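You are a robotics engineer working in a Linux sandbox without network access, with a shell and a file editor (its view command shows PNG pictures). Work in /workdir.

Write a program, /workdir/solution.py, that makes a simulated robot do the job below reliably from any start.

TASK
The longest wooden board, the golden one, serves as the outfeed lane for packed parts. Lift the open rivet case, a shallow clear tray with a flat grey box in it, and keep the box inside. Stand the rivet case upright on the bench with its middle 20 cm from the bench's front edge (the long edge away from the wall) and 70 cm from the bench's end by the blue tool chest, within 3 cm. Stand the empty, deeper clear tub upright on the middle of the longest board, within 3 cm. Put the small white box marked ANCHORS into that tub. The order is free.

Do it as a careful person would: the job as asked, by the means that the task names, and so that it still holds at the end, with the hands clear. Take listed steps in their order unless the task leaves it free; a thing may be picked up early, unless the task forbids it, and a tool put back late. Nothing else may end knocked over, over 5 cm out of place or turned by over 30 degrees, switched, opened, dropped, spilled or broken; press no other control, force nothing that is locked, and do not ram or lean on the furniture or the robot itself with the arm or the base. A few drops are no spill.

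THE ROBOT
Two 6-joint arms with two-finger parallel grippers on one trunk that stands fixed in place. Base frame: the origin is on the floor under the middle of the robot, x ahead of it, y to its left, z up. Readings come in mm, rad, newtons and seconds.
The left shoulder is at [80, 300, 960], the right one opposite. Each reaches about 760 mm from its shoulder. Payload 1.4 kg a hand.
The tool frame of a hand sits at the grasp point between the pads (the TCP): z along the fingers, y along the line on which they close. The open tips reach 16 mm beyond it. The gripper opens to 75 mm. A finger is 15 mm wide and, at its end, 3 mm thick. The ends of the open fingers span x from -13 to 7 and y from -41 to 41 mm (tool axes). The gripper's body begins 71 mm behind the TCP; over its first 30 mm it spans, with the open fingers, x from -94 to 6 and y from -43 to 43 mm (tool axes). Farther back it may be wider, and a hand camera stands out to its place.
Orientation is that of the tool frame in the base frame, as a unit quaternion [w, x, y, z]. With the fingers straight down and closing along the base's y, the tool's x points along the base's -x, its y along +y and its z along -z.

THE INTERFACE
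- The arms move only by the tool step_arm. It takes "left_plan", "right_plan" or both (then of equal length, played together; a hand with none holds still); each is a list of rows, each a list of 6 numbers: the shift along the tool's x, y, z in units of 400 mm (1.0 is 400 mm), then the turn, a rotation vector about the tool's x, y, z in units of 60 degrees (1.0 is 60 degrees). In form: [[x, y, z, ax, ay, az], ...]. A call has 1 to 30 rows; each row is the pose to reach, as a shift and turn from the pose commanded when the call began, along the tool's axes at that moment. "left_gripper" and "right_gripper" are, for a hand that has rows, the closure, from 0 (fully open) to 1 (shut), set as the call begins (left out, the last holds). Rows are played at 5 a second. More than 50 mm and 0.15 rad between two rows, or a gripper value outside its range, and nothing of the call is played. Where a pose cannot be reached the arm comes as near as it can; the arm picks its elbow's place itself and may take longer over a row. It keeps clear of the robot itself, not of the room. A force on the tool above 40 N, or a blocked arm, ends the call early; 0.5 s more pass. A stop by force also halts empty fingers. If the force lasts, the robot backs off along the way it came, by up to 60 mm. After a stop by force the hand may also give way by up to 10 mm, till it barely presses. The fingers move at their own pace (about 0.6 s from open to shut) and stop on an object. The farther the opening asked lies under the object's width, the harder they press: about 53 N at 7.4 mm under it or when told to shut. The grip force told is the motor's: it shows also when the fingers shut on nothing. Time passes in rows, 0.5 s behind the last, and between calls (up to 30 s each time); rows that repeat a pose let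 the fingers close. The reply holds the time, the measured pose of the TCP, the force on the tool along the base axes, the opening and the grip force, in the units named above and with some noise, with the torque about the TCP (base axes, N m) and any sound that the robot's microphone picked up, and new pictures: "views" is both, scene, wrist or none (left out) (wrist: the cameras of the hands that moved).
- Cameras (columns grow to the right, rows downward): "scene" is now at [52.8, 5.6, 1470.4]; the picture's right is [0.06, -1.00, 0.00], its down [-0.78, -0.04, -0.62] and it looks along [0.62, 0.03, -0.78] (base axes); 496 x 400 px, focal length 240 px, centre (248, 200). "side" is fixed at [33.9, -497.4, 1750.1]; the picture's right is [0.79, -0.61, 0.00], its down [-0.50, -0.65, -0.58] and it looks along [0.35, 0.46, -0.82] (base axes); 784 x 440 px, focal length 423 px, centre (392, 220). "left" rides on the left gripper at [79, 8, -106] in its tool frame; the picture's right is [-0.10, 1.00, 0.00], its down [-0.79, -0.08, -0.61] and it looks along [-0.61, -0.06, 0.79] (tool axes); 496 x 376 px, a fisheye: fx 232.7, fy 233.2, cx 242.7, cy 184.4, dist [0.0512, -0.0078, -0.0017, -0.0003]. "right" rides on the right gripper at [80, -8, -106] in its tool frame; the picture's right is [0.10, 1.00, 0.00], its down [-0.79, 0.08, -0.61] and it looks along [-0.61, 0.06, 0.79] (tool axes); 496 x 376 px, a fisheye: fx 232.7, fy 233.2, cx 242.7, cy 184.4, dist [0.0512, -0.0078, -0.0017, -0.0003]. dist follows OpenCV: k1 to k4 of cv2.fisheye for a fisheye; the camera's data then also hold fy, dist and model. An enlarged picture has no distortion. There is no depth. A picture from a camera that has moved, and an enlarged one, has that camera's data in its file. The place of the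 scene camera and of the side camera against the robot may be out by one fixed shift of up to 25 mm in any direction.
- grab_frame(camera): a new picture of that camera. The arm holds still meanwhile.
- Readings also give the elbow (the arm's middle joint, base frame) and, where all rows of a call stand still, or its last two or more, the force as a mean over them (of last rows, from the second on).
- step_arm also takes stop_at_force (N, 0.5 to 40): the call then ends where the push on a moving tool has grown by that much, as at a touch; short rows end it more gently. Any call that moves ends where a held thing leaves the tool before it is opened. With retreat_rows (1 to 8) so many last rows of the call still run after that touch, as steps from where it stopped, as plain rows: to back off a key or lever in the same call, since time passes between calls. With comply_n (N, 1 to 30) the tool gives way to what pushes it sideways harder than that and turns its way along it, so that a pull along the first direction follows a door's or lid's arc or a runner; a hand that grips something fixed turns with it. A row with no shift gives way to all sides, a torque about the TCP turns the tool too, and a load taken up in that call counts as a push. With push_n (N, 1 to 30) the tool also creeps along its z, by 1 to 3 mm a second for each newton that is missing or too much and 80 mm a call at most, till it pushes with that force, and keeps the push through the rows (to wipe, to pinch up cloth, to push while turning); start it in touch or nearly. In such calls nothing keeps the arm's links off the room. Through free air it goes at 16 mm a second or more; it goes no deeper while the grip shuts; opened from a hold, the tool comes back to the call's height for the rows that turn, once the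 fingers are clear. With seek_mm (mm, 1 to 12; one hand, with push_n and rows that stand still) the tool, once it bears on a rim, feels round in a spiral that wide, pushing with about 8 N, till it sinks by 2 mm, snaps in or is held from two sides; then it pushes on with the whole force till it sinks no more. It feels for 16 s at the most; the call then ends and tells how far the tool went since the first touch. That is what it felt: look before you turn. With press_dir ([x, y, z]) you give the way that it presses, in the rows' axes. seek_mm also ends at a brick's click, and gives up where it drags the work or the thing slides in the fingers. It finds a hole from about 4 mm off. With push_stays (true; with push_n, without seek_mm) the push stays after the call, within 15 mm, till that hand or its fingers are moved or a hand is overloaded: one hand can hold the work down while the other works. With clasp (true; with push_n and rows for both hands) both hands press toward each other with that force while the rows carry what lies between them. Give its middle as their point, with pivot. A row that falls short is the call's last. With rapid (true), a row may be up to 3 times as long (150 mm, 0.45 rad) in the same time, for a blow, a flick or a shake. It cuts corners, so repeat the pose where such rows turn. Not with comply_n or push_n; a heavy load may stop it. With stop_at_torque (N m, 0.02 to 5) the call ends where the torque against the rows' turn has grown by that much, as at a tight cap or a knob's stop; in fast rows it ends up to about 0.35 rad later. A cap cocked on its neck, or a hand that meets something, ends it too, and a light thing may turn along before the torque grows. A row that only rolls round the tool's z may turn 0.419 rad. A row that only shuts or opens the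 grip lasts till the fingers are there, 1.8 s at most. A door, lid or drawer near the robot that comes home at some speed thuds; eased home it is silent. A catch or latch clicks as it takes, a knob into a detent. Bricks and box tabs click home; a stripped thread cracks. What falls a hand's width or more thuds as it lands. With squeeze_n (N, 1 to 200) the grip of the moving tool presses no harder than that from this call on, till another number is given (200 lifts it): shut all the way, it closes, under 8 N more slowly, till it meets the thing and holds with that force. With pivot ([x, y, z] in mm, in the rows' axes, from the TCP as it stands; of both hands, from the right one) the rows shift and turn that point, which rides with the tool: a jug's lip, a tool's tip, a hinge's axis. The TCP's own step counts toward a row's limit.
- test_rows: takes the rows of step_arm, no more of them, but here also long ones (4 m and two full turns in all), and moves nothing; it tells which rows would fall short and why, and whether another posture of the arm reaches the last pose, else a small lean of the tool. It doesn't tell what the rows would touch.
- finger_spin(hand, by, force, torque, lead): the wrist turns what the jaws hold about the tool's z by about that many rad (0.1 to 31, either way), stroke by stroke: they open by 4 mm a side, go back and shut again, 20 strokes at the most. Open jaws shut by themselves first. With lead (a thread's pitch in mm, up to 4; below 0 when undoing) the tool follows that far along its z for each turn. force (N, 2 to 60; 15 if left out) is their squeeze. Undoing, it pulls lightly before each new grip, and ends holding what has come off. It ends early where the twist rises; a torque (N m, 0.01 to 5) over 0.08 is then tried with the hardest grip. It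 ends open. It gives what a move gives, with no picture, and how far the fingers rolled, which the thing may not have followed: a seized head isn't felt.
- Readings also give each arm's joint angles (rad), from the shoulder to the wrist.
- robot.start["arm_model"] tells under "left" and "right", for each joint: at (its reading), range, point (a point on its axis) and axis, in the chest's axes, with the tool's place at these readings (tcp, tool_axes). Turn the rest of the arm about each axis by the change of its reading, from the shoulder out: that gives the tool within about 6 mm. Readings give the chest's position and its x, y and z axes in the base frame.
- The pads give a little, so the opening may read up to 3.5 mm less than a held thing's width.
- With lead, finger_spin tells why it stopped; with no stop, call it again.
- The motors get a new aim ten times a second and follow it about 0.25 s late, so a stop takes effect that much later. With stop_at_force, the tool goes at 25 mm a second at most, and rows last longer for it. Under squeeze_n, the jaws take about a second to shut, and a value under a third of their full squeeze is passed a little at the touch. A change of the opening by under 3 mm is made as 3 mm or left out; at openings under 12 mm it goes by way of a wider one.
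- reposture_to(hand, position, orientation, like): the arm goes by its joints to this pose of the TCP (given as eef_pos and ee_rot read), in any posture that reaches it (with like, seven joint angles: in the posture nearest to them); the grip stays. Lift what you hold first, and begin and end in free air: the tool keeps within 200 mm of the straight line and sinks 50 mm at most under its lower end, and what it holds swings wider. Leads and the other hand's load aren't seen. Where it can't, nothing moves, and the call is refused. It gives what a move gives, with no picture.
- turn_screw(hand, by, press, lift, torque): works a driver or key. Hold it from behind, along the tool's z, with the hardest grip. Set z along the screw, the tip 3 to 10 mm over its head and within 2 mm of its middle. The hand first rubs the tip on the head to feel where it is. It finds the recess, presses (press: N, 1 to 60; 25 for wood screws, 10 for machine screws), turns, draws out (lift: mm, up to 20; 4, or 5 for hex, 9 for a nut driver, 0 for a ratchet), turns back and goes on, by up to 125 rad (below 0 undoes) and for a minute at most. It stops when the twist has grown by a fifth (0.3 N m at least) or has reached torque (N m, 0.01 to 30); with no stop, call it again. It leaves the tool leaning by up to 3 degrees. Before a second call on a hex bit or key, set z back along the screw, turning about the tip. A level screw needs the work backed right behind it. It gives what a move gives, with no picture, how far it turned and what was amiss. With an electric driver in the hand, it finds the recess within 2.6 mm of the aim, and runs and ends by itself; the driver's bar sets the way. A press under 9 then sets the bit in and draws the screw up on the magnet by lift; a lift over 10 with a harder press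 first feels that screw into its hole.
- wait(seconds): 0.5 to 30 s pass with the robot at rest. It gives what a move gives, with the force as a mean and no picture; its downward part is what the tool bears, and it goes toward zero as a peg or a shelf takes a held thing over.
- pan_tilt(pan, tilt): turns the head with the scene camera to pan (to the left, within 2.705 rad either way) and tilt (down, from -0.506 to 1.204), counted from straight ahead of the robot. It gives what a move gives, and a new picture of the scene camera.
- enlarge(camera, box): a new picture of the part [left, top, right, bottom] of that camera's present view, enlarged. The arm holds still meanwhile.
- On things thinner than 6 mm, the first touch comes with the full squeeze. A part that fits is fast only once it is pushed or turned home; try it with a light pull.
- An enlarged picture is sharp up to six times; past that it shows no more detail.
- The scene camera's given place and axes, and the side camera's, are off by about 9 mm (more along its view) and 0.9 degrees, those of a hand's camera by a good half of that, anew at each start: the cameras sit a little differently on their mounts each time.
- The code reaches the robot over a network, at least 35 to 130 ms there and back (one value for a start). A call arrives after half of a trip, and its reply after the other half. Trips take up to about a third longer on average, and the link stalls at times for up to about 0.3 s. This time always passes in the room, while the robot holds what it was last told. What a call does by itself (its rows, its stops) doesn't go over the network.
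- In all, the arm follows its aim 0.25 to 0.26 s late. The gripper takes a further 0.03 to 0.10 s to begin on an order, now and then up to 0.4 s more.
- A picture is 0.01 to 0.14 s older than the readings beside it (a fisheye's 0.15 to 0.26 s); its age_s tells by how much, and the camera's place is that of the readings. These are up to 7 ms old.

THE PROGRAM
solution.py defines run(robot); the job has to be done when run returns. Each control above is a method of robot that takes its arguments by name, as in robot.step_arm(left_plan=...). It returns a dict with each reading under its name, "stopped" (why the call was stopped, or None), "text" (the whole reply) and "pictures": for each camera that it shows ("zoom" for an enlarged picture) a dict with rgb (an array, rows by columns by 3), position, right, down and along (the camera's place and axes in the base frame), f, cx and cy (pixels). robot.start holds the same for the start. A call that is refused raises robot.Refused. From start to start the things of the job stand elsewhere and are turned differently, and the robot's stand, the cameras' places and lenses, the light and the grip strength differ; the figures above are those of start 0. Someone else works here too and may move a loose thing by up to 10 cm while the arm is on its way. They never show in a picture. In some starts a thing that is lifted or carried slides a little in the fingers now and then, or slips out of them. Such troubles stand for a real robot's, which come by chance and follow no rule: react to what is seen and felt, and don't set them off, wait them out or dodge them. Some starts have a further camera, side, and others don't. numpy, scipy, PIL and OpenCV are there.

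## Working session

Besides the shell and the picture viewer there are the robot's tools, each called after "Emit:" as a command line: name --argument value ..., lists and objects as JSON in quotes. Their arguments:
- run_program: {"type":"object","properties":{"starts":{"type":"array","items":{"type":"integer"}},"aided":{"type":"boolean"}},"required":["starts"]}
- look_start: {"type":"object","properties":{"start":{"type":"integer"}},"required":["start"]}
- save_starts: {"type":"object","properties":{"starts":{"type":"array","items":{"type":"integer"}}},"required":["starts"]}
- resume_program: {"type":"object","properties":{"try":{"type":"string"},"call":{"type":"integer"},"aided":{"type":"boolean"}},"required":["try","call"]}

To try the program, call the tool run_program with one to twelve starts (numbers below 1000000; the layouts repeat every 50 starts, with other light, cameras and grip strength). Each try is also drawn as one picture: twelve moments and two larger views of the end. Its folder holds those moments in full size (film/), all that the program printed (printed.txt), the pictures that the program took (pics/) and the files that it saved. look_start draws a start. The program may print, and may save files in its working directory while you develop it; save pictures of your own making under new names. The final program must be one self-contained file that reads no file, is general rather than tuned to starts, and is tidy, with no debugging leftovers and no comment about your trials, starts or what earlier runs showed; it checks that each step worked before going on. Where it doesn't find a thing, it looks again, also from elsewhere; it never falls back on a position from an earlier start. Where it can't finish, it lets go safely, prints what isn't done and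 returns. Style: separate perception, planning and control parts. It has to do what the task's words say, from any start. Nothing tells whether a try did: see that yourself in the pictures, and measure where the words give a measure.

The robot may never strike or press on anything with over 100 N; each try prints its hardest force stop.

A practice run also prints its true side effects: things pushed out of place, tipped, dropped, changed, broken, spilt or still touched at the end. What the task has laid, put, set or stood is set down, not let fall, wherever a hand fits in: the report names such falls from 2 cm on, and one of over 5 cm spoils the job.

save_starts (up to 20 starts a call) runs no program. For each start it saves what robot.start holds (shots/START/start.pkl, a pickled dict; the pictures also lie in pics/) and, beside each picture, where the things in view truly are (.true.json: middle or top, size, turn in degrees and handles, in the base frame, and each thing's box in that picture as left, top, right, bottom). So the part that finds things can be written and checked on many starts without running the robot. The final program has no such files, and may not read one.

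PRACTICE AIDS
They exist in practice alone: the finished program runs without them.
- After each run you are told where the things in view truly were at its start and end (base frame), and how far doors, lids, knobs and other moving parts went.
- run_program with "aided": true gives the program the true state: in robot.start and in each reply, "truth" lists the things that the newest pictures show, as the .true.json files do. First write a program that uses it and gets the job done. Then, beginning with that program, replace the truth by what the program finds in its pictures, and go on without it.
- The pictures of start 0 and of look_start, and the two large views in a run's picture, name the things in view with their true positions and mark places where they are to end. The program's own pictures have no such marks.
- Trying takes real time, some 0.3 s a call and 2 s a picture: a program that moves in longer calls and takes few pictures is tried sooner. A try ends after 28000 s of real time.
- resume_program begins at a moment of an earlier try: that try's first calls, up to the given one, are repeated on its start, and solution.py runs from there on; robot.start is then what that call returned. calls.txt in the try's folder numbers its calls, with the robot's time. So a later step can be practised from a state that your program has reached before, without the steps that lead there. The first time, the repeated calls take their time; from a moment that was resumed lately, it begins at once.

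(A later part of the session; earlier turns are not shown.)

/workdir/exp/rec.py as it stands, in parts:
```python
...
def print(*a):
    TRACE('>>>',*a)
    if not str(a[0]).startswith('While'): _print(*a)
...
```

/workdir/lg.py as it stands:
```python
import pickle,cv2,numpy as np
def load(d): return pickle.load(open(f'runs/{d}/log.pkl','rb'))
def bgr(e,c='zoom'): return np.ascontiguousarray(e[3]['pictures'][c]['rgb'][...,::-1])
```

```bash
cd /workdir; OMP_NUM_THREADS=1 python3 rep.py 021; grep -h "level\|locate" runs/021*/trace.txt | awk '$2=="locate"{n++; if($4<40) low++; if($4<20) f++} END{print n,low,f}'; cat runs/021_start58/printed.txt; ls runs/021_start58
```

```text
021_start58 case 6 tub 2 box 0/-2 | | riv r t42 w70 c4.8 [40]unseen | tub r t39 w4 c1.7 | box r t45 w56 c1.2 [126]drop13.19 | All is in place.
021_start70 case 7 tub 3 box 1/-2 | | riv r t51 w70 c10.3 | riv l t48 w70 c5.5 | tub r t45 w4 c2.4 | box r t51 w56 c1.9 [127]MOVED box 77 | !box: the box has been moved. [129]sight0.0 | box r t63 w56 c2.8 [168]drop18.29 | All is in place.
021_start71 case 2 tub 7 box 3/-2 | | box l t36 w56 c14.3 | riv r t54 w70 c9.5 [78]unseen [83]unseen [86]unseen [89]unseen | riv l t45 w70 c1.3 | tub r t54 w4 c6.3 | box r t66 w56 c4.2 [211]drop18.82 | All is in place.
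021_start72 case 2 tub 4 box 3/-2 | | riv l t54 w70 c8.0 [42]unseen [45]unseen [48]unseen | riv l t36 w70 c0.7 | tub r t45 w4 c3.3 [102]MOVED tub 30 | !tub: the tub has been moved. | tub r t57 w4 c3.8 | box r t57 w56 c2.5 [182]drop21.91 | All is in place.
021_start73 case 9 tub 3 box 1/-2 | | riv l t42 w70 c1.1 | tub r t45 w4 c2.3 [63]MOVED tub 60 | !tub: the tub has been moved. | tub l t45 w4 c2.4 | box r t51 w56 c1.8 [138]drop20.06 | All is in place.
021_start74 case 4 tub 4 box 0/-2 | | riv l t54 w70 c7.7 [47]unseen | riv l t42 w70 c1.0 | tub r t57 w4 c5.5 | box l t66 w66 c6.2 [134]MOVED box 74 | !box: the box has been moved. [136]sight0.0 | box l t66 w66 c7.2 [177]drop18.2 | All is in place.
021_start75 case 2 tub 3 box 2/-2 | | tub r t24 w4 c11.9 | riv r t51 w70 c8.5 [81]unseen | riv l t45 w70 c2.5 | tub r t51 w4 c2.8 | box r t54 w56 c3.0 [203]drop15.05 | All is in place.
021_start76 case 6 tub 3 box 3/-2 | | riv r t45 w70 c5.2 | tub r t42 w4 c2.6 | box r t48 w66 c2.8 [127]drop10.57 | All is in place.
021_start77 case 3 tub 2 box 1/-2 | | riv r t48 w70 c5.5 | tub r t36 w4 c1.4 | box r t42 w56 c1.7 [118]slid3/5° [129]drop6.31 | All is in place.
021_start78 case 7 tub 2 box 2/-2 | | riv r t33 w70 c9.4 | riv r t45 w70 c3.8 | tub r t42 w4 c2.8 | box r t48 w66 c2.3 [174]drop7.92 | All is in place.
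021_start79 case 6 tub 4 box 2/-2 | | riv r t45 w70 c2.3 | tub r t39 w4 c1.7 [67]MOVED tub 64 | !tub: the tub has been moved. | tub r t51 w4 c2.3 | box r t48 w56 c1.9 [132]slid14/1° [142]drop3.39 | All is in place.
021_start108 case 2 tub 1 box 1/-2 | | riv r t42 w70 c4.6 [45]unseen [53]slid11/2° | tub r t39 w4 c1.7 | box r t45 w56 c1.2 [129]drop9.0 | All is in place.
423 158 112
All is in place.
calls.txt
film
film.png
log.pkl
pics
printed.txt
solution.py
trace.txt
```

Emit:
run_program --starts '[101,102,103,104,105,106,107,109,110,111,112,113]' --aided true

```text
start 101: the program ran to its end; ended at 270 s after 155 calls; force stops 0; side effects: none; picture: runs/022_start101/film.png
truly, at the start (base frame, mm): rivet case middle [590.0, -90.0, 950.0], turned -90.0 degrees; bench wing top top [870.0, 180.0, 920.0], turned -90.0 degrees; wall anchor tub middle [429.0, -174.0, 946.0], turned -80.0 degrees; oak sign board middle [590.0, -130.0, 929.0], turned -90.0 degrees; box of anchors middle [422.0, 39.0, 940.0], turned 68.0 degrees; box of rivets middle [590.0, -90.0, 950.0], turned -90.0 degrees; sanding block middle [735.0, 305.0, 935.0], turned -18.0 degrees; sponge middle [725.0, 415.0, 936.0]
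truly, at the end (base frame, mm): rivet case middle [578.0, 111.0, 932.0], turned -40.0 degrees; bench wing top top [870.0, 180.0, 920.0], turned -90.0 degrees; wall anchor tub middle [592.0, -129.0, 964.0], turned -152.0 degrees; oak sign board middle [590.0, -130.0, 929.0], turned -90.0 degrees; box of anchors middle [589.0, -129.0, 962.0], turned 29.0 degrees
All is in place.

start 102: the program ran to its end; ended at 391 s after 230 calls; force stops 0; side effects: none; picture: runs/022_start102/film.png
truly, at the start (base frame, mm): rivet case middle [590.0, -90.0, 950.0], turned -90.0 degrees; bench wing top top [870.0, 180.0, 920.0], turned -90.0 degrees; wall anchor tub middle [440.0, -117.0, 946.0], turned -14.0 degrees; oak sign board middle [590.0, -130.0, 929.0], turned -90.0 degrees; box of anchors middle [451.0, 80.0, 940.0], turned -24.0 degrees; box of rivets middle [590.0, -90.0, 950.0], turned -90.0 degrees; sanding block middle [735.0, 305.0, 935.0], turned -18.0 degrees; sponge middle [725.0, 415.0, 936.0]
truly, at the end (base frame, mm): rivet case middle [582.0, 115.0, 932.0], turned -130.0 degrees; bench wing top top [870.0, 180.0, 920.0], turned -90.0 degrees; wall anchor tub middle [593.0, -128.0, 964.0], turned -50.0 degrees; oak sign board middle [590.0, -130.0, 929.0], turned -90.0 degrees; box of anchors middle [590.0, -128.0, 962.0], turned -50.0 degrees
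All is in place.

start 103: the program ran to its end; ended at 354 s after 209 calls; force stops 0; side effects: none; picture: runs/022_start103/film.png
truly, at the start (base frame, mm): rivet case middle [640.0, -90.0, 950.0], turned -90.0 degrees; bench wing top top [920.0, 180.0, 920.0], turned -90.0 degrees; wall anchor tub middle [500.0, -128.0, 946.0], turned 122.0 degrees; oak sign board middle [640.0, -130.0, 929.0], turned -90.0 degrees; box of anchors middle [489.0, 0.0, 940.0], turned -141.0 degrees; box of rivets middle [640.0, -90.0, 950.0], turned -90.0 degrees
truly, at the end (base frame, mm): rivet case middle [634.0, 113.0, 932.0], turned -90.0 degrees; bench wing top top [920.0, 180.0, 920.0], turned -90.0 degrees; wall anchor tub middle [644.0, -128.0, 964.0], turned 179.0 degrees; oak sign board middle [640.0, -130.0, 929.0], turned -90.0 degrees; box of anchors middle [644.0, -128.0, 962.0], turned 179.0 degrees
All is in place.

start 104: the program ran to its end; ended at 378 s after 217 calls; force stops 0; side effects: none; picture: runs/022_start104/film.png
truly, at the start (base frame, mm): rivet case middle [590.0, -90.0, 950.0], turned -90.0 degrees; bench wing top top [870.0, 180.0, 920.0], turned -90.0 degrees; wall anchor tub middle [448.0, -137.0, 946.0], turned -107.0 degrees; oak sign board middle [590.0, -130.0, 929.0], turned -90.0 degrees; box of anchors middle [437.0, 29.0, 940.0], turned -12.0 degrees; box of rivets middle [590.0, -90.0, 950.0], turned -90.0 degrees; sanding block middle [735.0, 305.0, 935.0], turned -18.0 degrees; sponge middle [725.0, 415.0, 936.0]
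truly, at the end (base frame, mm): rivet case middle [585.0, 115.0, 932.0], turned -90.0 degrees; bench wing top top [870.0, 180.0, 920.0], turned -90.0 degrees; wall anchor tub middle [595.0, -128.0, 964.0], turned -140.0 degrees; oak sign board middle [590.0, -130.0, 929.0], turned -90.0 degrees; box of anchors middle [598.0, -127.0, 962.0], turned 40.0 degrees
All is in place.

start 105: the program ran to its end; ended at 540 s after 312 calls; force stops 0; side effects: none; picture: runs/022_start105/film.png
truly, at the start (base frame, mm): rivet case middle [690.0, -40.0, 950.0], turned -90.0 degrees; bench wing top top [970.0, 230.0, 920.0], turned -90.0 degrees; wall anchor tub middle [540.0, -106.0, 946.0], turned 124.0 degrees; oak sign board middle [690.0, -80.0, 929.0], turned -90.0 degrees; box of anchors middle [546.0, 53.0, 940.0], turned -160.0 degrees; box of rivets middle [690.0, -40.0, 950.0], turned -90.0 degrees; sanding block middle [835.0, 355.0, 935.0], turned -18.0 degrees
truly, at the end (base frame, mm): rivet case middle [670.0, 170.0, 932.0], turned -98.0 degrees; bench wing top top [970.0, 230.0, 920.0], turned -90.0 degrees; wall anchor tub middle [687.0, -76.0, 964.0], turned -170.0 degrees; oak sign board middle [690.0, -80.0, 929.0], turned -90.0 degrees; box of anchors middle [688.0, -76.0, 962.0], turned -170.0 degrees
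All is in place.

start 106: the program ran to its end; ended at 235 s after 140 calls; force stops 0; side effects: none; picture: runs/022_start106/film.png
truly, at the start (base frame, mm): rivet case middle [590.0, -140.0, 950.0], turned -90.0 degrees; bench wing top top [870.0, 130.0, 920.0], turned -90.0 degrees; wall anchor tub middle [436.0, -324.0, 946.0], turned -8.0 degrees; oak sign board middle [590.0, -180.0, 929.0], turned -90.0 degrees; box of anchors middle [452.0, -11.0, 940.0], turned -81.0 degrees; sponge middle [725.0, 365.0, 936.0]; rubber stamp middle [700.0, 475.0, 959.0], turned -78.0 degrees; sanding block middle [735.0, 255.0, 935.0], turned -18.0 degrees
truly, at the end (base frame, mm): rivet case middle [577.0, 65.0, 932.0], turned -40.0 degrees; bench wing top top [870.0, 130.0, 920.0], turned -90.0 degrees; wall anchor tub middle [591.0, -181.0, 964.0], turned -10.0 degrees; oak sign board middle [590.0, -180.0, 929.0], turned -90.0 degrees; box of anchors middle [592.0, -181.0, 962.0], turned 170.0 degrees
All is in place.

start 107: the program ran to its end; ended at 360 s after 202 calls; force stops 0; side effects: none; picture: runs/022_start107/film.png
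truly, at the start (base frame, mm): rivet case middle [590.0, -40.0, 950.0], turned -90.0 degrees; bench wing top top [870.0, 230.0, 920.0], turned -90.0 degrees; wall anchor tub middle [429.0, -138.0, 946.0], turned -151.0 degrees; oak sign board middle [590.0, -80.0, 929.0], turned -90.0 degrees; box of anchors middle [423.0, 44.0, 940.0], turned 126.0 degrees; box of rivets middle [590.0, -40.0, 950.0], turned -90.0 degrees; sanding block middle [735.0, 355.0, 935.0], turned -18.0 degrees; walnut blank middle [740.0, 195.0, 929.0], turned -84.0 degrees
truly, at the end (base frame, mm): rivet case middle [581.0, 165.0, 932.0], turned -71.0 degrees; bench wing top top [870.0, 230.0, 920.0], turned -90.0 degrees; wall anchor tub middle [593.0, -80.0, 964.0], turned -130.0 degrees; oak sign board middle [590.0, -80.0, 929.0], turned -90.0 degrees; box of anchors middle [593.0, -79.0, 962.0], turned -130.0 degrees
All is in place.

start 109: the program ran to its end; ended at 300 s after 178 calls; force stops 0; side effects: none; picture: runs/022_start109/film.png
truly, at the start (base frame, mm): rivet case middle [590.0, -90.0, 950.0], turned -90.0 degrees; bench wing top top [870.0, 180.0, 920.0], turned -90.0 degrees; wall anchor tub middle [429.0, -54.0, 946.0], turned 167.0 degrees; oak sign board middle [590.0, -130.0, 929.0], turned -90.0 degrees; box of anchors middle [463.0, 98.0, 940.0], turned -134.0 degrees; box of rivets middle [590.0, -90.0, 950.0], turned -90.0 degrees; sanding block middle [735.0, 305.0, 935.0], turned -18.0 degrees; sponge middle [725.0, 415.0, 936.0]
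truly, at the end (base frame, mm): rivet case middle [579.0, 113.0, 932.0], turned -30.0 degrees; bench wing top top [870.0, 180.0, 920.0], turned -90.0 degrees; wall anchor tub middle [592.0, -129.0, 964.0], turned -170.0 degrees; oak sign board middle [590.0, -130.0, 929.0], turned -90.0 degrees; box of anchors middle [593.0, -129.0, 962.0], turned -171.0 degrees
All is in place.

start 110: the program ran to its end; ended at 404 s after 229 calls; force stops 0; side effects: none; picture: runs/022_start110/film.png
truly, at the start (base frame, mm): rivet case middle [590.0, -40.0, 950.0], turned -90.0 degrees; bench wing top top [870.0, 230.0, 920.0], turned -90.0 degrees; wall anchor tub middle [460.0, -85.0, 946.0], turned -90.0 degrees; oak sign board middle [590.0, -80.0, 929.0], turned -90.0 degrees; box of anchors middle [435.0, 132.0, 940.0], turned 98.0 degrees; box of rivets middle [590.0, -40.0, 950.0], turned -90.0 degrees; sanding block middle [735.0, 355.0, 935.0], turned -18.0 degrees; walnut blank middle [740.0, 195.0, 929.0], turned -84.0 degrees
truly, at the end (base frame, mm): rivet case middle [584.0, 163.0, 932.0], turned -100.0 degrees; bench wing top top [870.0, 230.0, 920.0], turned -90.0 degrees; wall anchor tub middle [592.0, -79.0, 964.0], turned -81.0 degrees; oak sign board middle [590.0, -80.0, 929.0], turned -90.0 degrees; box of anchors middle [587.0, -80.0, 962.0], turned 98.0 degrees
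All is in place.

start 111: the program ran to its end; ended at 307 s after 186 calls; force stops 0; side effects: none; picture: runs/022_start111/film.png
truly, at the start (base frame, mm): rivet case middle [640.0, -140.0, 950.0], turned -90.0 degrees; bench wing top top [920.0, 130.0, 920.0], turned -90.0 degrees; wall anchor tub middle [482.0, -306.0, 946.0], turned -148.0 degrees; oak sign board middle [640.0, -180.0, 929.0], turned -90.0 degrees; box of anchors middle [475.0, -66.0, 940.0], turned -112.0 degrees; box of rivets middle [640.0, -140.0, 950.0], turned -90.0 degrees
truly, at the end (base frame, mm): rivet case middle [637.0, 62.0, 932.0], turned -101.0 degrees; bench wing top top [920.0, 130.0, 920.0], turned -90.0 degrees; wall anchor tub middle [643.0, -178.0, 964.0], turned -152.0 degrees; oak sign board middle [640.0, -180.0, 929.0], turned -90.0 degrees; box of anchors middle [640.0, -178.0, 962.0], turned -151.0 degrees
All is in place.

start 112: the program ran to its end; ended at 357 s after 215 calls; force stops 0; side effects: none; picture: runs/022_start112/film.png
truly, at the start (base frame, mm): rivet case middle [640.0, -90.0, 950.0], turned -90.0 degrees; bench wing top top [920.0, 180.0, 920.0], turned -90.0 degrees; wall anchor tub middle [484.0, -214.0, 946.0], turned -24.0 degrees; oak sign board middle [640.0, -130.0, 929.0], turned -90.0 degrees; box of anchors middle [496.0, 102.0, 940.0], turned 174.0 degrees; box of rivets middle [640.0, -90.0, 950.0], turned -90.0 degrees
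truly, at the end (base frame, mm): rivet case middle [636.0, 112.0, 932.0], turned -101.0 degrees; bench wing top top [920.0, 180.0, 920.0], turned -90.0 degrees; wall anchor tub middle [644.0, -130.0, 964.0], turned -1.0 degrees; oak sign board middle [640.0, -130.0, 929.0], turned -90.0 degrees; box of anchors middle [644.0, -131.0, 962.0], turned 179.0 degrees
All is in place.

start 113: the program ran to its end; ended at 281 s after 172 calls; force stops 0; side effects: none; picture: runs/022_start113/film.png
truly, at the start (base frame, mm): rivet case middle [590.0, -90.0, 950.0], turned -90.0 degrees; bench wing top top [870.0, 180.0, 920.0], turned -90.0 degrees; wall anchor tub middle [422.0, -256.0, 946.0], turned 85.0 degrees; oak sign board middle [590.0, -130.0, 929.0], turned -90.0 degrees; box of anchors middle [421.0, 82.0, 940.0], turned -134.0 degrees; box of rivets middle [590.0, -90.0, 950.0], turned -90.0 degrees; sanding block middle [735.0, 305.0, 935.0], turned -18.0 degrees; sponge middle [725.0, 415.0, 936.0]
truly, at the end (base frame, mm): rivet case middle [580.0, 118.0, 932.0], turned -100.0 degrees; bench wing top top [870.0, 180.0, 920.0], turned -90.0 degrees; wall anchor tub middle [592.0, -127.0, 964.0], turned 60.0 degrees; oak sign board middle [590.0, -130.0, 929.0], turned -90.0 degrees; box of anchors middle [591.0, -124.0, 962.0], turned -120.0 degrees
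All is in place.
```

```bash
cd /workdir; OMP_NUM_THREADS=1 python3 rep.py 022
```

```text
022_start101 case 7 tub 2 box 3/-2 | | riv r t48 w70 c7.6 | tub r t42 w4 c3.0 [71]MOVED tub 60 | !tub: the tub has been moved. | tub r t45 w4 c2.9 | box r t48 w56 c1.7 [142]drop10.72 | All is in place.
022_start102 case 6 tub 4 box 3/-2 | | tub r t27 w4 c15.8 | riv r t51 w70 c11.5 | riv l t48 w70 c6.8 | tub r t45 w4 c3.0 [137]MOVED tub 75 | !tub: the tub has been moved. [139]sight0.0 | tub r t57 w4 c3.6 | box r t51 w66 c3.3 [217]drop8.87 | All is in place.
022_start103 case 3 tub 4 box 0/-2 | | tub r t27 w4 c11.1 | riv r t51 w70 c7.3 [79]unseen [82]unseen | riv l t45 w70 c1.6 | tub r t51 w4 c3.4 | box r t60 w56 c2.6 [195]drop14.12 | All is in place.
022_start104 case 5 tub 5 box 3/-2 | | tub r t24 w4 c10.2 | riv r t48 w70 c6.7 [79]unseen | riv l t39 w70 c1.2 | tub r t48 w4 c2.4 | box r t51 w56 c2.0 [202]drop18.5 | All is in place.
022_start105 case 18 tub 5 box 1/-2 | | box r t51 w56 c27.8 | riv r t57 w70 c22.5 [81]unseen [84]unseen [87]unseen [90]unseen [93]unseen | riv l t48 w70 c5.9 [123]slid14/1° | !case: stopped in row 7 (left hand): the held thing left the tool. | tub r t42 w4 c11.2 [139]MOVED tub 56 | !tub: the tub has been moved. | tub l t54 w4 c11.7 | tub r t60 w4 c6.8 | box r t66 w56 c4.2 [235]unseen | !box: stopped in row 9 (right hand): the held thing left the tool. | box r t66 w56 c5.1 [257]unseen | !box: stopped in row 7 (right hand): the held thing left the tool. | box r t66 w56 c6.1 [299]drop12.62 | All is in place.
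022_start106 case 9 tub 1 box 1/-2 | | riv r t45 w70 c4.4 | tub r t42 w4 c2.0 | box r t51 w56 c2.4 [127]drop14.59 | All is in place.
022_start107 case 6 tub 3 box 1/-2 | | riv l t51 w70 c9.8 [44]unseen [47]unseen [50]unseen | tub r t48 w4 c4.1 | box l t24 w56 c6.2 [115]slid9/1° | box r t57 w56 c2.2 | !box: stopped in row 8 (right hand): the held thing left the tool. | box r t54 w56 c3.2 [188]drop8.25 | All is in place.
022_start109 case 7 tub 2 box 1/-2 | | tub r t24 w4 c12.3 | riv r t48 w70 c9.5 | tub r t42 w4 c1.9 | box r t48 w56 c1.6 [164]drop16.61 | All is in place.
022_start110 case 3 tub 2 box 5/-2 | | tub r t27 w4 c11.3 [30]MOVED tub 66 | !tub: the tub has been moved. | tub r t39 w4 c12.2 [64]slid5/2° | riv l t54 w70 c7.6 [97]slid1/6° [100]slid8/1° [103]slid1/5° | riv l t36 w70 c0.8 | tub r t48 w4 c3.4 [164]slid5/3° | box r t54 w66 c2.4 [216]drop11.92 | All is in place.
022_start111 case 3 tub 4 box 3/-2 | | riv r t51 w70 c6.2 | riv l t45 w70 c1.7 | tub r t51 w4 c3.1 | box r t51 w56 c3.9 [173]drop9.7 | All is in place.
022_start112 case 2 tub 4 box 1/-2 | | box r t63 w56 c18.8 | riv r t51 w70 c6.1 | riv l t45 w70 c1.4 | tub r t54 w4 c3.3 | box r t60 w56 c2.3 [202]drop17.01 | All is in place.
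022_start113 case 9 tub 4 box 3/-2 | | riv r t51 w70 c10.1 | riv l t48 w70 c5.9 | tub r t48 w4 c3.0 | box r t57 w56 c2.5 [145]slid9/1° [158]drop2.55 | All is in place.
```

```bash
cd /workdir && cat src/h_kin.py src/i_plan.py
```

```text
# ============================================================================
# Planning
# ============================================================================


def turns_about(axis, angles):
    return Rotation.from_rotvec(np.multiply.outer(angles, axis)).as_matrix()


def wrapped(angle):
    return (angle + np.pi) % (2 * np.pi) - np.pi


class Kinematics:
    """One arm: a swivel, three parallel hinges, and a wrist that swings sideways and rolls."""

    def __init__(self, start, side):
        model = start["arm_model"][side]
        self.joints = [k for k, axis in enumerate(model["axis"]) if norm(axis) > 0.5]
        chest = make_pose(np.array(start["chest axes"]).T, start["chest position"])
        self.rest = np.array(model["at"])[self.joints]
        self.limits = np.array(model["range"])[self.joints]
        self.points = apply(chest, np.array(model["point"])[self.joints])
        self.axes = np.array([chest[:3, :3] @ model["axis"][k] / norm(model["axis"][k]) for k in self.joints])
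        self.tool = chest @ make_pose(Rotation.from_matrix(np.array(model["tool_axes"]).T).as_matrix(), model["tcp"])
        self.base = self.points[0]
        self.wrist = self.points[5] + self.axes[5] * ((self.points[4] - self.points[5]) @ self.axes[5])
        self.outward = np.cross(self.axes[1], [0, 0, 1])

    def forward(self, angles):
        pose = np.eye(4)
        for axis, point, change in zip(self.axes, self.points, angles - self.rest):
            rotation = turn(axis * change)
            pose = pose @ make_pose(rotation, point - rotation @ point)
        return pose @ self.tool

    def in_plane(self, vectors):
        """Vectors of the arm's plane as complex numbers; a hinge's turn adds to their argument."""
        return vectors @ self.outward - 1j * vectors[..., 2]

    def solve(self, poses, zero=np.zeros(6)):
        """Joint readings (the true angles less zero) for a stack of tool poses, and the reach (rad) left at each."""
        motion = np.asarray(poses) @ inverse(self.tool)
        wrist = motion[:, :3, :3] @ self.wrist + motion[:, :3, 3] - self.base
        swivel = wrapped(np.arctan2(wrist[:, 1], wrist[:, 0]) - np.arctan2(self.outward[1], self.outward[0]))
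        back = turns_about([0, 0, 1], -swivel)
        wrist, rest = np.einsum("nij,nj->ni", back, wrist), back @ motion[:, :3, :3]
        hinge, swing_axis, roll_axis = self.axes[1], self.axes[4], self.axes[5]
        pointing = rest @ roll_axis
        sense = np.sign(hinge @ np.cross(swing_axis, roll_axis))
        swing = sense * (np.arcsin(np.clip(pointing @ hinge, -1, 1)) - np.arcsin(roll_axis @ hinge))
        pitch = np.angle(self.in_plane(pointing) / self.in_plane(roll_axis))
        before, after = hinge @ rest, hinge @ turns_about(swing_axis, swing)
        roll = np.arctan2(np.cross(before, after) @ roll_axis,
                          (before * after).sum(1) - (before @ roll_axis) * (after @ roll_axis))
        shoulder, elbow, knuckle, centre = self.in_plane(np.vstack([self.points[1:4], self.wrist]) - self.base)
        upper, fore = elbow - shoulder, knuckle - elbow
        span = self.in_plane(wrist) - (centre - knuckle) * np.exp(1j * pitch) - shoulder
        cosine = (abs(span) ** 2 - abs(upper) ** 2 - abs(fore) ** 2) / (2 * abs(upper) * abs(fore))
        bend = np.arccos(np.clip(cosine, -1, 1))
        bending = bend - np.angle(fore / upper)
        lean = np.angle(span / (upper + fore * np.exp(1j * bending)))
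        angles = self.rest - zero + np.c_[swivel * self.axes[0, 2], lean, bending, pitch - lean - bending, swing, roll]
        angles[:, [0, 3, 5]] = wrapped(angles[:, [0, 3, 5]])
        room = np.minimum(angles - self.limits[:, 0], self.limits[:, 1] - angles).min(1)
        return angles, np.minimum(room, 0.4 * (bend - zero[2] - 0.3))


def hand_pose(position, heading, tilt):
    """Fingers down, closing across the heading, then leaned so that they point toward the heading."""
    return make_pose(turn([0, 0, heading]) @ turn([0, -tilt, 0]) @ np.diag([-1.0, 1.0, -1.0]), position)


def finger_points(opening):
    corners = finger_corners(opening)
    sections = np.concatenate([corners, (corners[:, :, :2] + corners[:, :, 2:]) / 2], 2)
    return np.concatenate([(1 - share) * sections[:, k] + share * sections[:, k + 1]
                           for k in range(3) for share in np.linspace(0, 1, 6, endpoint=False)], 1).reshape(-1, 3)


def body_points(side):
    """The underside of the gripper, and the camera on its stalk."""
    camera = np.array([88, 8 if side == "left" else -8, -117])
    stalk = np.linspace([0, 0, -125], camera, 7)[:, None] + lattice((0, -10, -10), (0, 10, 10), 20)
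    return np.vstack([lattice((-94, -70, -71), (8, 70, -71), 35), lattice((8, -50, -100), (8, 50, -71), 15),
                      stalk.reshape(-1, 3), camera + lattice((-13, -13, -13), (13, 13, 13), 13)])


CAMERA_CHIN = np.array([[101.0, -18, -104], [101, 18, -104]])


def blocks(thing):
    """A thing as solid boxes: the pose of the middle and the half sizes of each."""
    (x, y), height, wall = thing.shape.half, thing.shape.height, thing.shape.wall
    parts = [((0, 0, height / 2), (x, y, height / 2))]
    if wall:
        parts = [((0, 0, wall / 2), (x, y, wall / 2))]
        parts += [((sign * (x - wall / 2), 0, height / 2), (wall / 2, y, height / 2)) for sign in (1, -1)]
        parts += [((0, sign * (y - wall / 2), height / 2), (x, wall / 2, height / 2)) for sign in (1, -1)]
    return [(thing.pose @ make_pose(None, middle), np.array(half)) for middle, half in parts]


def clearance(poses, points, things):
    """For each pose, how near its points come to the things."""
    poses = np.asarray(poses)
    cloud = points @ np.swapaxes(poses[..., :3, :3], -1, -2) + poses[..., None, :3, 3]
    nearest = np.full(poses.shape[:-2], np.inf)
    for pose, half in (block for thing in things for block in blocks(thing)):
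        beyond = np.abs(apply(inverse(pose), cloud)) - half
        distance = np.linalg.norm(np.maximum(beyond, 0), axis=-1) + np.minimum(beyond.max(-1), 0)
        nearest = np.minimum(nearest, distance.min(-1))
    return nearest


@dataclass
class Grasp:
    """The hand's pose in the thing's frame, the width held, the openings going in and out, the height to come from."""
    local: np.ndarray
    width: float
    opening: float
    release: float
    entry: float
    cost: float


def grasps_for(shape):
    """The tub is pinched by a wall; all else is taken across, by its sides."""
    grasps = []
    for quarter, tilt in itertools.product(range(4), np.radians(np.arange(-6, 70, 3))):
        along, across = shape.half[::-1] if quarter % 2 else shape.half
        if shape is TUB:
            holds = [(forward, side * (across - shape.wall / 2), depth, shape.wall, opening, opening,
                      forward / 30 + (27 - depth) / 8 + (opening < 20))
                     for forward in (0, 12, 24) for side in (1, -1)
                     for depth, opening in ((27, 24), (21, 24), (16, 11))]
        elif 2 * across > FULL_OPENING - 4:
            continue
        elif shape is CASE:
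            holds = [(-back, 0, depth, 2 * across, FULL_OPENING, FULL_OPENING, (back / 45) ** 2 + risk)
                     for back, depth, risk in ((0, 20, 0), (15, 20, 0), (30, 20, 0), (45, 20, 0),
                                               (55, 20, 5), (55, 15, 11))]
        else:
            holds = [(-back, 0, min(17, shape.height - 5), 2 * across, min(2 * across + spare, FULL_OPENING),
                      2 * across + 3, back / 12 + (across > along) * 0.7 + (spare < 10) * 2)
                     for back in (0, 10, 18) for spare in (20, 6)]
        for forward, sideways, depth, width, opening, release, cost in holds:
            z = shape.height - depth + 16 * np.cos(tilt) + 7 * abs(np.sin(tilt))
            local = flat_pose(0, 0, 0, quarter * np.pi / 2) @ hand_pose((forward, sideways, z), 0, tilt)
            grasps.append(Grasp(local, width, opening, release, depth + 12, cost))
    return grasps


@dataclass
class Goal:
    pose: np.ndarray
    cost: float = 0.0


@dataclass
class Move:
    """One arm takes one thing along a path of the thing's poses, from above its place to above the goal."""
    arm: object
    thing: Thing
    grasp: Grasp
    goal: np.ndarray
    path: list
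    cost: float


def cheapest(moves):
    return min(filter(None, moves), key=lambda move: move.cost, default=None)


class Planner:
    """Finds moves that the arms can reach and that keep the hand and its load clear of everything else."""
    CARRY, MOST_DROP = 14.0, 15.0
    HOVER = make_pose(None, (0, 0, -55))
    YAWS = np.radians(np.arange(0, 360, 10))

    def __init__(self, arms, bench, speckles):
        self.arms, self.bench, self.speckles = arms, bench, speckles
        slab = Thing(Shape("bench", 1000, 4000, 100), bench.front @ make_pose(None, (500, 0, -100)))
        self.fixed = [slab, bench.board]
        self.grasps = {shape: grasps_for(shape) for shape in (CASE, TUB, BOX, RIVETS, *BOX_ON_A_SIDE)}
        self.bodies = {arm.side: body_points(arm.side) for arm in arms}
        self.failed = []

    @staticmethod
    def strain(arm, poses):
        """A cost that grows toward the end of the arm's reach."""
        room = arm.solve(np.reshape(poses, (-1, 4, 4)))[1].reshape(np.shape(poses)[:-2])
        return np.where(room > 0.025, 25 * np.maximum(0.15 - room, 0) + 250 * np.maximum(0.06 - room, 0), np.inf)

    @staticmethod
    def slant(hands):
        """A cost that grows as the hand leans, for its camera then sees less of the bench."""
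        return 0.8 * np.arccos(np.clip(-hands[..., 2, 2], -1, 1)) ** 2

    def hold_strain(self, arm, grasps, poses):
        """For each grasp and each pose of the thing, the strain of holding it there."""
        hands = np.array(poses)[None] @ np.array([grasp.local for grasp in grasps])[:, None]
        cost = np.full(hands.shape[:2], np.inf)
        gap = clearance(hands, CAMERA_CHIN, self.fixed)
        roomy = gap > 5
        if roomy.any():
            cost[roomy] = np.maximum(self.strain(arm, hands[roomy]), self.strain(arm, raised(hands[roomy], 45)))
        return cost + np.maximum(22 - gap, 0) / 12 + self.slant(hands)

    def transfer_costs(self, shape, starts, goals):
        """From each start, a first guess (by reach alone) of what it takes to get to the best of the goals."""
        grasps = [grasp for grasp in self.grasps[shape] if grasp.opening >= 20]
        best = np.full(len(starts), np.inf)
        for arm in self.arms if starts and goals else []:
            ends = (self.hold_strain(arm, grasps, [goal.pose for goal in goals]) + [goal.cost for goal in goals]).min(1)
            useful = [grasp for grasp, end in zip(grasps, ends) if np.isfinite(end)]
            if useful:
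                ends = ends[np.isfinite(ends)] + [grasp.cost for grasp in useful]
                best = np.minimum(best, (self.hold_strain(arm, useful, starts) + ends[:, None]).min(0))
        return best

    def crowding(self, arm, pose, local, opening, close, others):
        """A cost that grows as the hand, going down to a thing at this pose, nears things; some may be close by."""
        poses = [pose @ raised(local, height) for height in (0, 15, 30)]
        fingers = finger_points(opening)
        body = clearance(poses, self.bodies[arm.side], self.fixed + close + others).min()
        aside = clearance(poses, fingers, others).min()
        snug = clearance(poses, fingers, self.fixed + close).min()
        if body < 5 or aside < 4 or snug < 0.5:
            return np.inf
        tight = 2 * (max(8 - body, 0) + max(6 - aside, 0))
        return tight + max(22 - body, 0) / 4 + max(16 - aside, 0) / 5 + max(2.4 - snug, 0) / 2

    def carry_path(self, arm, thing, grasp, goal, obstacles):
        """Poses of the thing that keep low but clear what lies between it and the goal, and the cost of that way.

        Where the reach allows, there is room to spare over obstacles, in case the thing slides in the fingers."""
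        start = flat_pose(*thing.pose[:3, 3], yaw_of(thing.pose))
        floor = min(start[2, 3], goal[2, 3]) + self.CARRY
        line = [start] + straight(start, goal, 18, 0.12)
        line = np.array([shifted(pose, [0, 0, floor - pose[2, 3]]) for pose in line])
        hand = apply(grasp.local, np.vstack([finger_points(grasp.width)[::3], self.bodies[arm.side]]))
        points = np.vstack([skin_points(thing.shape), hand])
        lifts = np.zeros(len(line))
        blocked = np.arange(len(line))
        while len(blocked):
            tried = line[blocked].copy()
            tried[:, 2, 3] += lifts[blocked]
            blocked = blocked[clearance(tried, points, obstacles) < self.CARRY - 1]
            lifts[blocked] += 6
            if lifts.max() > 110:
                return None, np.inf
        steps = np.abs(np.subtract.outer(np.arange(len(line)), np.arange(len(line))))
        climbs = floor + lifts > start[2, 3] + self.CARRY + 6
        options = []
        for spare in (12, 6, 0):
            path = line.copy()
            path[:, 2, 3] += (lifts + spare * climbs - 14 * np.maximum(steps - 1, 0)).max(1)
            rise = path[:, 2, 3].max() - max(goal[2, 3], start[2, 3])
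            cost = 0.5 * self.strain(arm, path @ grasp.local).max() + (12 - spare) / 4 + max(rise - 85, 0) / 10
            options.append((list(path), cost))
        path, cost = min(options, key=lambda option: option[1])
        if clearance(path, points, obstacles).min() < 8:
            return None, np.inf
        return [raised(thing.pose, max(path[0][2, 3] - start[2, 3], self.CARRY))] * bool(thing.leans) + path, cost

    def direct(self, things, name, goals):
        """The best single move that takes the thing to one of the goals, or None."""
        thing = things[name]
        rest = [other for other in things.values() if other is not thing]
        nested = [other for other in rest if other.overlaps(thing)]
        loads = [other for other in nested if other.shape.length < thing.shape.length]
        apart = [other for other in rest if other not in nested]
        obstacles = [other for other in rest if other not in loads]
        grasps, best = self.grasps[thing.shape], None
        for arm in self.arms if goals else []:
            hands = np.array([thing.pose @ grasp.local for grasp in grasps])
            entries = np.array([thing.pose @ raised(grasp.local, grasp.entry) for grasp in grasps])
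            picks = np.max([self.strain(arm, poses) for poses in (hands, entries, entries @ self.HOVER)], 0)
            picks += self.slant(hands)
            for index in np.flatnonzero(np.isfinite(picks)):
                grasp = grasps[index]
                crowding = self.crowding(arm, thing.pose, grasp.local, grasp.opening, [thing] + nested, apart)
                picks[index] += grasp.cost + crowding
                picks[index] += sum(side == arm.side and norm(difference(hands[index], hand)[3:]) < 0.2
                                    for failed, side, hand in self.failed if failed == name)
            usable = np.flatnonzero(np.isfinite(picks))
            if len(usable) == 0:
                continue
            turning = [abs(wrapped(yaw_of(goal.pose) - yaw_of(thing.pose))) for goal in goals]
            costs = self.hold_strain(arm, [grasps[index] for index in usable], [goal.pose for goal in goals])
            costs += picks[usable, None] + [goal.cost + 0.5 * angle for goal, angle in zip(goals, turning)]
            paths_tried = 0
            for flat in np.argsort(costs, None)[:1500]:
                row, column = np.unravel_index(flat, costs.shape)
                grasp, goal, cost = grasps[usable[row]], goals[column].pose, costs[row, column]
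                if cost >= (best.cost if best else np.inf) or paths_tried > 25:
                    break
                around = [other for other in obstacles if other.overlaps(Thing(thing.shape, goal))]
                cost += self.crowding(arm, goal, grasp.local, grasp.release, around,
                                      [other for other in obstacles if other not in around])
                if cost >= (best.cost if best else np.inf):
                    continue
                paths_tried += 1
                path, way = self.carry_path(arm, thing, grasp, goal, self.fixed + obstacles)
                cost += way + 0.5 * self.strain(arm, raised(goal @ grasp.local, grasp.entry) @ self.HOVER)
                if cost < (best.cost if best else np.inf):
                    best = Move(arm, thing, grasp, goal, path, cost)
        return best

    def has_room(self, things, shape, pose, gap):
        """Whether a thing stands firmly on the bench or the board there, with a gap to all else."""
        foot = apply(pose, lattice((*-shape.half, 0), (*shape.half, 0), 25))
        if np.any(np.abs(self.bench.level(foot) - pose[2, 3]) > 1) or self.bench.depth(foot).min() < 15:
            return False
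        others = [other for other in things.values() if not other.overlaps(things[shape.name])]
        others += [self.bench.board] * bool(pose[2, 3] < self.bench.z + 1)
        return clearance(pose, skin_points(shape), others) > gap

    def goals_round(self, things, shape, middle, shortfalls):
        """Upright poses at a spot, or a little short of it where that helps the reach."""
        goals = []
        for short, yaw in itertools.product(shortfalls, self.YAWS):
            pose = flat_pose(*(middle - short * self.bench.front[:3, 0]), yaw_of(self.bench.front) + yaw)
            if self.has_room(things, shape, pose, 8):
                goals.append(Goal(pose, (short / 8) ** 2))
        return goals

    @staticmethod
    def goals_inside(holder):
        """Poses on the holder's floor or, as the fingers widen too much to follow that deep, just above the tub's."""
        z = holder.shape.wall + (Planner.MOST_DROP if holder.shape is TUB else 0)
        return [Goal(holder.pose @ flat_pose(0, 0, z, yaw)) for yaw in (0, np.pi)]

    def release_pose(self, arm, holder, goal, local, opening):
        """The hand's pose for letting go in a holder: as deep as leaves the fingers room to open."""
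        floor = holder.pose[2, 3] + holder.shape.wall
        hands = np.array([raised(goal @ local, floor + drop - goal[2, 3]) for drop in np.arange(self.MOST_DROP + 1)])
        roomy = clearance(hands, finger_points(opening), [holder]) > 1.5
        roomy &= clearance(hands, self.bodies[arm.side], self.fixed + [holder]) > 10
        return hands[np.argmax(roomy) if roomy.any() else -1]

    def stagings(self, things, shape):
        """Free places on the working strip."""
        poses = []
        middle = apply(inverse(self.bench.front), self.bench.board.pose[:3, 3])[1]
        for depth, along in itertools.product(np.arange(70, self.bench.strip - 55, 34), np.arange(-300, 440, 40)):
            spot = apply(self.bench.front, [depth, middle + along, 0])
            spot[2] = self.bench.level(spot)
            for yaw in yaw_of(self.bench.front) + np.radians(np.arange(0, 180, 20)):
                pose = flat_pose(*spot, yaw)
                foot = apply(pose, lattice((*-shape.half - 10, 0), (*shape.half + 10, 0), 25))
                bare = spot[2] > self.bench.z + 1 or self.speckles.share_known(foot) > 0.8
                if bare and self.has_room(things, shape, pose, 20):
                    poses.append(pose)
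        return poses

    @staticmethod
    def after(things, name, pose):
        """The things once one of them, with what lies in it, has gone to a pose."""
        moved = things[name]
        motion = pose @ inverse(moved.pose)
        return {key: Thing(thing.shape, motion @ thing.pose)
                if thing is moved or (thing.overlaps(moved) and thing.shape.length < moved.shape.length) else thing
                for key, thing in things.items()}

    def relay(self, things, name, goals):
        """The first of two moves that take a thing to a goal by way of a free place, costed as both."""
        shape = things[name].shape
        places = self.stagings(things, shape)
        onward = self.transfer_costs(shape, places, goals)
        options = [Goal(place @ flat_pose(0, 0, 0, yaw), cost) for place, cost in zip(places, onward)
                   if np.isfinite(cost) for yaw in (0, np.pi)]
        for _ in range(5):
            first = self.direct(things, name, options)
            if first is None:
                return None
            second = self.direct(self.after(things, name, first.goal), name, goals)
            guess = min(option.cost for option in options if option.pose is first.goal)
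            if second:
                return replace(first, cost=first.cost - guess + second.cost + 3)
            options = [option for option in options if norm(difference(option.pose, first.goal)[:3]) > 45]
        return None

    def deliver(self, things, name):
        """The next move toward a goal: the whole way if that is easy, else the first half."""
        goals = self.goals_for(things, name)
        move = self.direct(things, name, goals)
        return move if move and move.cost < 10 else cheapest([move, self.relay(things, name, goals)])

    def make_way(self, things, name, blockers):
        """A move that sets one of the blockers aside, so that the named thing can be delivered once they are gone."""
        wanted = self.deliver({key: thing for key, thing in things.items() if key not in blockers}, name)
        if wanted is None:
            return None
        hand = apply(wanted.grasp.local, self.bodies[wanted.arm.side][::2])
        points = np.vstack([skin_points(wanted.thing.shape)[::3], hand])
        sweep = [wanted.thing.pose, *wanted.path, wanted.goal]
        moves = []
        for blocker in blockers:
            thing = things[blocker]
            solid = replace(thing.shape, wall=0)
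            if clearance(sweep, points, [Thing(solid, thing.pose)]).min() > 24:
                continue
            places = [place for place in self.stagings(things, thing.shape) if place[2, 3] < self.bench.z + 1
                      and clearance(sweep, points, [Thing(solid, place)]).min() > 28]
            finish = {key: other for key, other in things.items() if key in (TUB.name, BOX.name)}
            onward = self.transfer_costs(thing.shape, places, self.goals_for(finish, blocker))
            moves.append(self.direct(things, blocker, [
                Goal(place @ flat_pose(0, 0, 0, yaw), min(cost, 12) / 2 + norm(place[:3, 3] - thing.pose[:3, 3]) / 200)
                for place, cost in zip(places, onward) for yaw in (0, np.pi)]))
        move = cheapest(moves)
        return move and replace(move, cost=wanted.cost + len(moves) * (move.cost + 1))

    def goals_for(self, things, name):
        if name == CASE.name:
            return self.goals_round(things, CASE, self.bench.spot(CASE_FROM_FRONT, CASE_FROM_END), (0, 7, 14))
        if name == RIVETS.name:
            return self.goals_inside(things[CASE.name])
        middle = apply(self.bench.board.pose, [0, 0, BOARD.height])
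        if name == BOX.name:
            tubs = [things[TUB.name]] if norm(things[TUB.name].pose[:3, 3] - middle) < 30 else []
            tubs = tubs or [Thing(TUB, flat_pose(*middle, yaw)) for yaw in self.YAWS[:18:2]]
            return [goal for tub in tubs for goal in self.goals_inside(tub)]
        goals = self.goals_round(things, TUB, middle, (0, 7, 14, 20))
        box = things.get(BOX.name)
        if box and not box.overlaps(things[TUB.name]):
            handy = [place for place in self.stagings(things, box.shape) if self.bench.depth(place[:3, 3]) < 80]
            for goal in goals:
                inside = self.goals_inside(Thing(TUB, goal.pose))
                costs = self.transfer_costs(box.shape, [box.pose] + handy[::3], inside)
                goal.cost += min(costs[0], costs.min() + 7, 30)
        return goals

    def next_move(self, things, name):
        moves = [self.deliver(things, name)]
        if moves[0] is None or moves[0].cost > 14:
            loose = {CASE.name: [TUB.name, BOX.name], TUB.name: [BOX.name]}.get(name, [])
            loose = [key for key in loose if key in things]
            moves += [self.make_way(things, name, [key]) for key in loose]
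            if len(loose) > 1 and not any(moves):
                moves.append(self.make_way(things, name, loose))
        return cheapest(moves)
```

```bash
cd /workdir && awk '$1>=112 && $1<=126 || $1>=222 && $1<=282' runs/022_start105/trace.txt | grep -v "locate\|spot\|thing \|content\|lid\| look " | cut -c1-170; python3 - <<'E'
import lg,numpy as np
L=[e for e in lg.load('022_start105') if not e[0].startswith('note')]
for n in list(range(228,240))+list(range(251,262)):
    tag,kw,r=L[n]
    t=[x for x in r.get('truth') or [] if x['name']=='box of anchors']
    print(n,tag,r.get('right_grip_width'),r.get('right_grasp_force'),r.get('right_eef_pos'),r.get('stopped'),t and (t[0]['centre'],t[0]['yaw'],t[0]['tilt']))
E
```

```text
 114   sight 0.98 0.81 [-0.31 -0.06  0.    0.    0.    0.17]
 114   settled [0.36 0.55 1.09]
 115   lower 3 [-2.67 -0.48  1.08]
 116   grip 69.2 [-1.79 -0.56  0.95]
 117   outline [1.   0.44] [1.   0.45] [0.   0.63]
 117   in hand [-1.37 -0.26  0.11 -0.03 -0.2   0.12]
 120   outline [1.   0.44] [1.   0.48] [0.   0.57]
 120   in hand [-0.23 -0.01 -0.19 -0.01 -0.36  0.04]
 123   outline [0.   0.46] [1.  0.6] [1.  0.6]
 123   in hand [ -6.53   0.35 -12.56  -0.06  -0.31  -0.53]
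 125   leaned -0.01
 126   leaned -0.01
 126   leaned -0.01
 223   board 0.85 [0.02 0.04 0.   0.   0.   0.  ]
 223   >>> box r t66 w56 c4.2 [697.0, -67.0]
 227   sight 1.0 0.65 [-0.16  0.08  0.    0.    0.    0.14]
 230   sight 1.0 0.53 [-1.09 -0.56  0.    0.    0.   -0.19]
 231   settled [-0.36 -1.39 -1.3 ]
 233   lower 0 [-0.21 -1.22 -0.  ]
 234   grip 55.4 [-0.29 -1.18 -0.1 ]
 235   outline [0.   0.04] [0.   0.02] [0.   0.02]
 235   in hand False
 246   board 0.87 [-0.04 -0.05  0.    0.    0.   -0.  ]
 246   >>> box r t66 w56 c5.1 [697.0, -67.0]
 250   sight 1.0 0.64 [-0.76 -0.4   0.    0.    0.    0.49]
 253   sight 1.0 0.51 [-1.07 -0.19  0.    0.    0.    0.44]
 253   settled [ 0.16 -0.37  0.08]
 255   lower 0 [1.07 1.15 0.94]
 256   grip 55.4 [1.13 1.03 0.94]
 257   outline [0.   0.28] [0.   0.26] [0.   0.21]
 257   in hand False
 261   print 0.99 0.0 0
 261   in hand [ 0. -0.  0.  0. -0. -0.]
 274   board 0.8 [ 0.02  0.03  0.    0.    0.   -0.  ]
 274   >>> box r t66 w56 c6.1 [697.0, -67.0]
 278   sight 1.0 0.64 [0.12 0.04 0.   0.   0.   0.54]
 281   sight 1.0 0.54 [-1.56 -0.2   0.    0.    0.    0.64]
 281   settled [-0.17 -0.62 -0.64]
 282   lower 3 [-1.09 -0.8   2.07]
228 step_arm 74.5 0.1 [542.2, -225.0, 992.7] None ([556.0, -219.0, 940.0], -160.0, 0)
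229 pan_tilt 74.5 0.1 [542.3, -225.0, 992.8] None ([556.0, -219.0, 940.0], -160.0, 0)
230 enlarge None None None None ([556.0, -219.0, 940.0], -160.0, 0)
231 step_arm 74.5 0.1 [542.0, -223.9, 993.5] None ([556.0, -219.0, 940.0], -160.0, 0)
232 step_arm 74.5 0.0 [541.3, -222.2, 969.6] None ([556.0, -219.0, 940.0], -160.0, 0)
233 step_arm 74.5 0.0 [541.8, -223.5, 965.8] None ([556.0, -219.0, 940.0], -160.0, 0)
234 step_arm 55.4 55.9 [541.7, -223.5, 965.7] None ([556.0, -220.0, 940.0], -160.0, 0)
235 enlarge None None None None ([556.0, -220.0, 940.0], -160.0, 0)
236 step_arm 0.0 43.0 [541.7, -222.2, 1000.5] stopped in row 9 (right hand): the held thing left the tool; the commanded pose is now the measured one ([550.0, -220.0, 940.0], -163.0, 0)
237 step_arm 0.0 42.8 [542.1, -222.2, 1029.8] None ([550.0, -220.0, 940.0], -163.0, 0)
238 step_arm 0.0 43.1 [494.7, -236.4, 1054.8] None ([550.0, -220.0, 940.0], -163.0, 0)
239 step_arm 0.0 43.4 [159.5, -550.6, 1078.2] None ([550.0, -220.0, 940.0], -163.0, 0)
251 step_arm 74.5 0.0 [535.7, -223.0, 994.9] None ([550.0, -220.0, 940.0], -163.0, 0)
252 pan_tilt 74.5 0.0 [535.8, -222.9, 995.0] None ([550.0, -220.0, 940.0], -163.0, 0)
253 enlarge None None None None ([550.0, -220.0, 940.0], -163.0, 0)
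254 step_arm 74.5 0.1 [536.3, -223.6, 970.1] None ([550.0, -220.0, 940.0], -163.0, 0)
255 step_arm 74.5 0.0 [535.8, -221.1, 966.8] None ([550.0, -220.0, 940.0], -163.0, 0)
256 step_arm 55.4 55.8 [535.9, -221.2, 966.8] None ([550.0, -219.0, 940.0], -163.0, 0)
257 enlarge None None None None ([550.0, -219.0, 940.0], -163.0, 0)
258 step_arm 55.4 55.9 [535.5, -221.7, 989.6] None ([548.0, -220.0, 961.0], -164.0, 2)
259 step_arm 55.4 55.9 [535.6, -223.1, 991.1] None ([548.0, -219.0, 963.0], -163.0, 2)
260 step_arm 55.4 56.0 [535.9, -221.6, 991.7] None ([549.0, -220.0, 964.0], -164.0, 1)
261 enlarge None None None None ([549.0, -220.0, 964.0], -164.0, 1)
```

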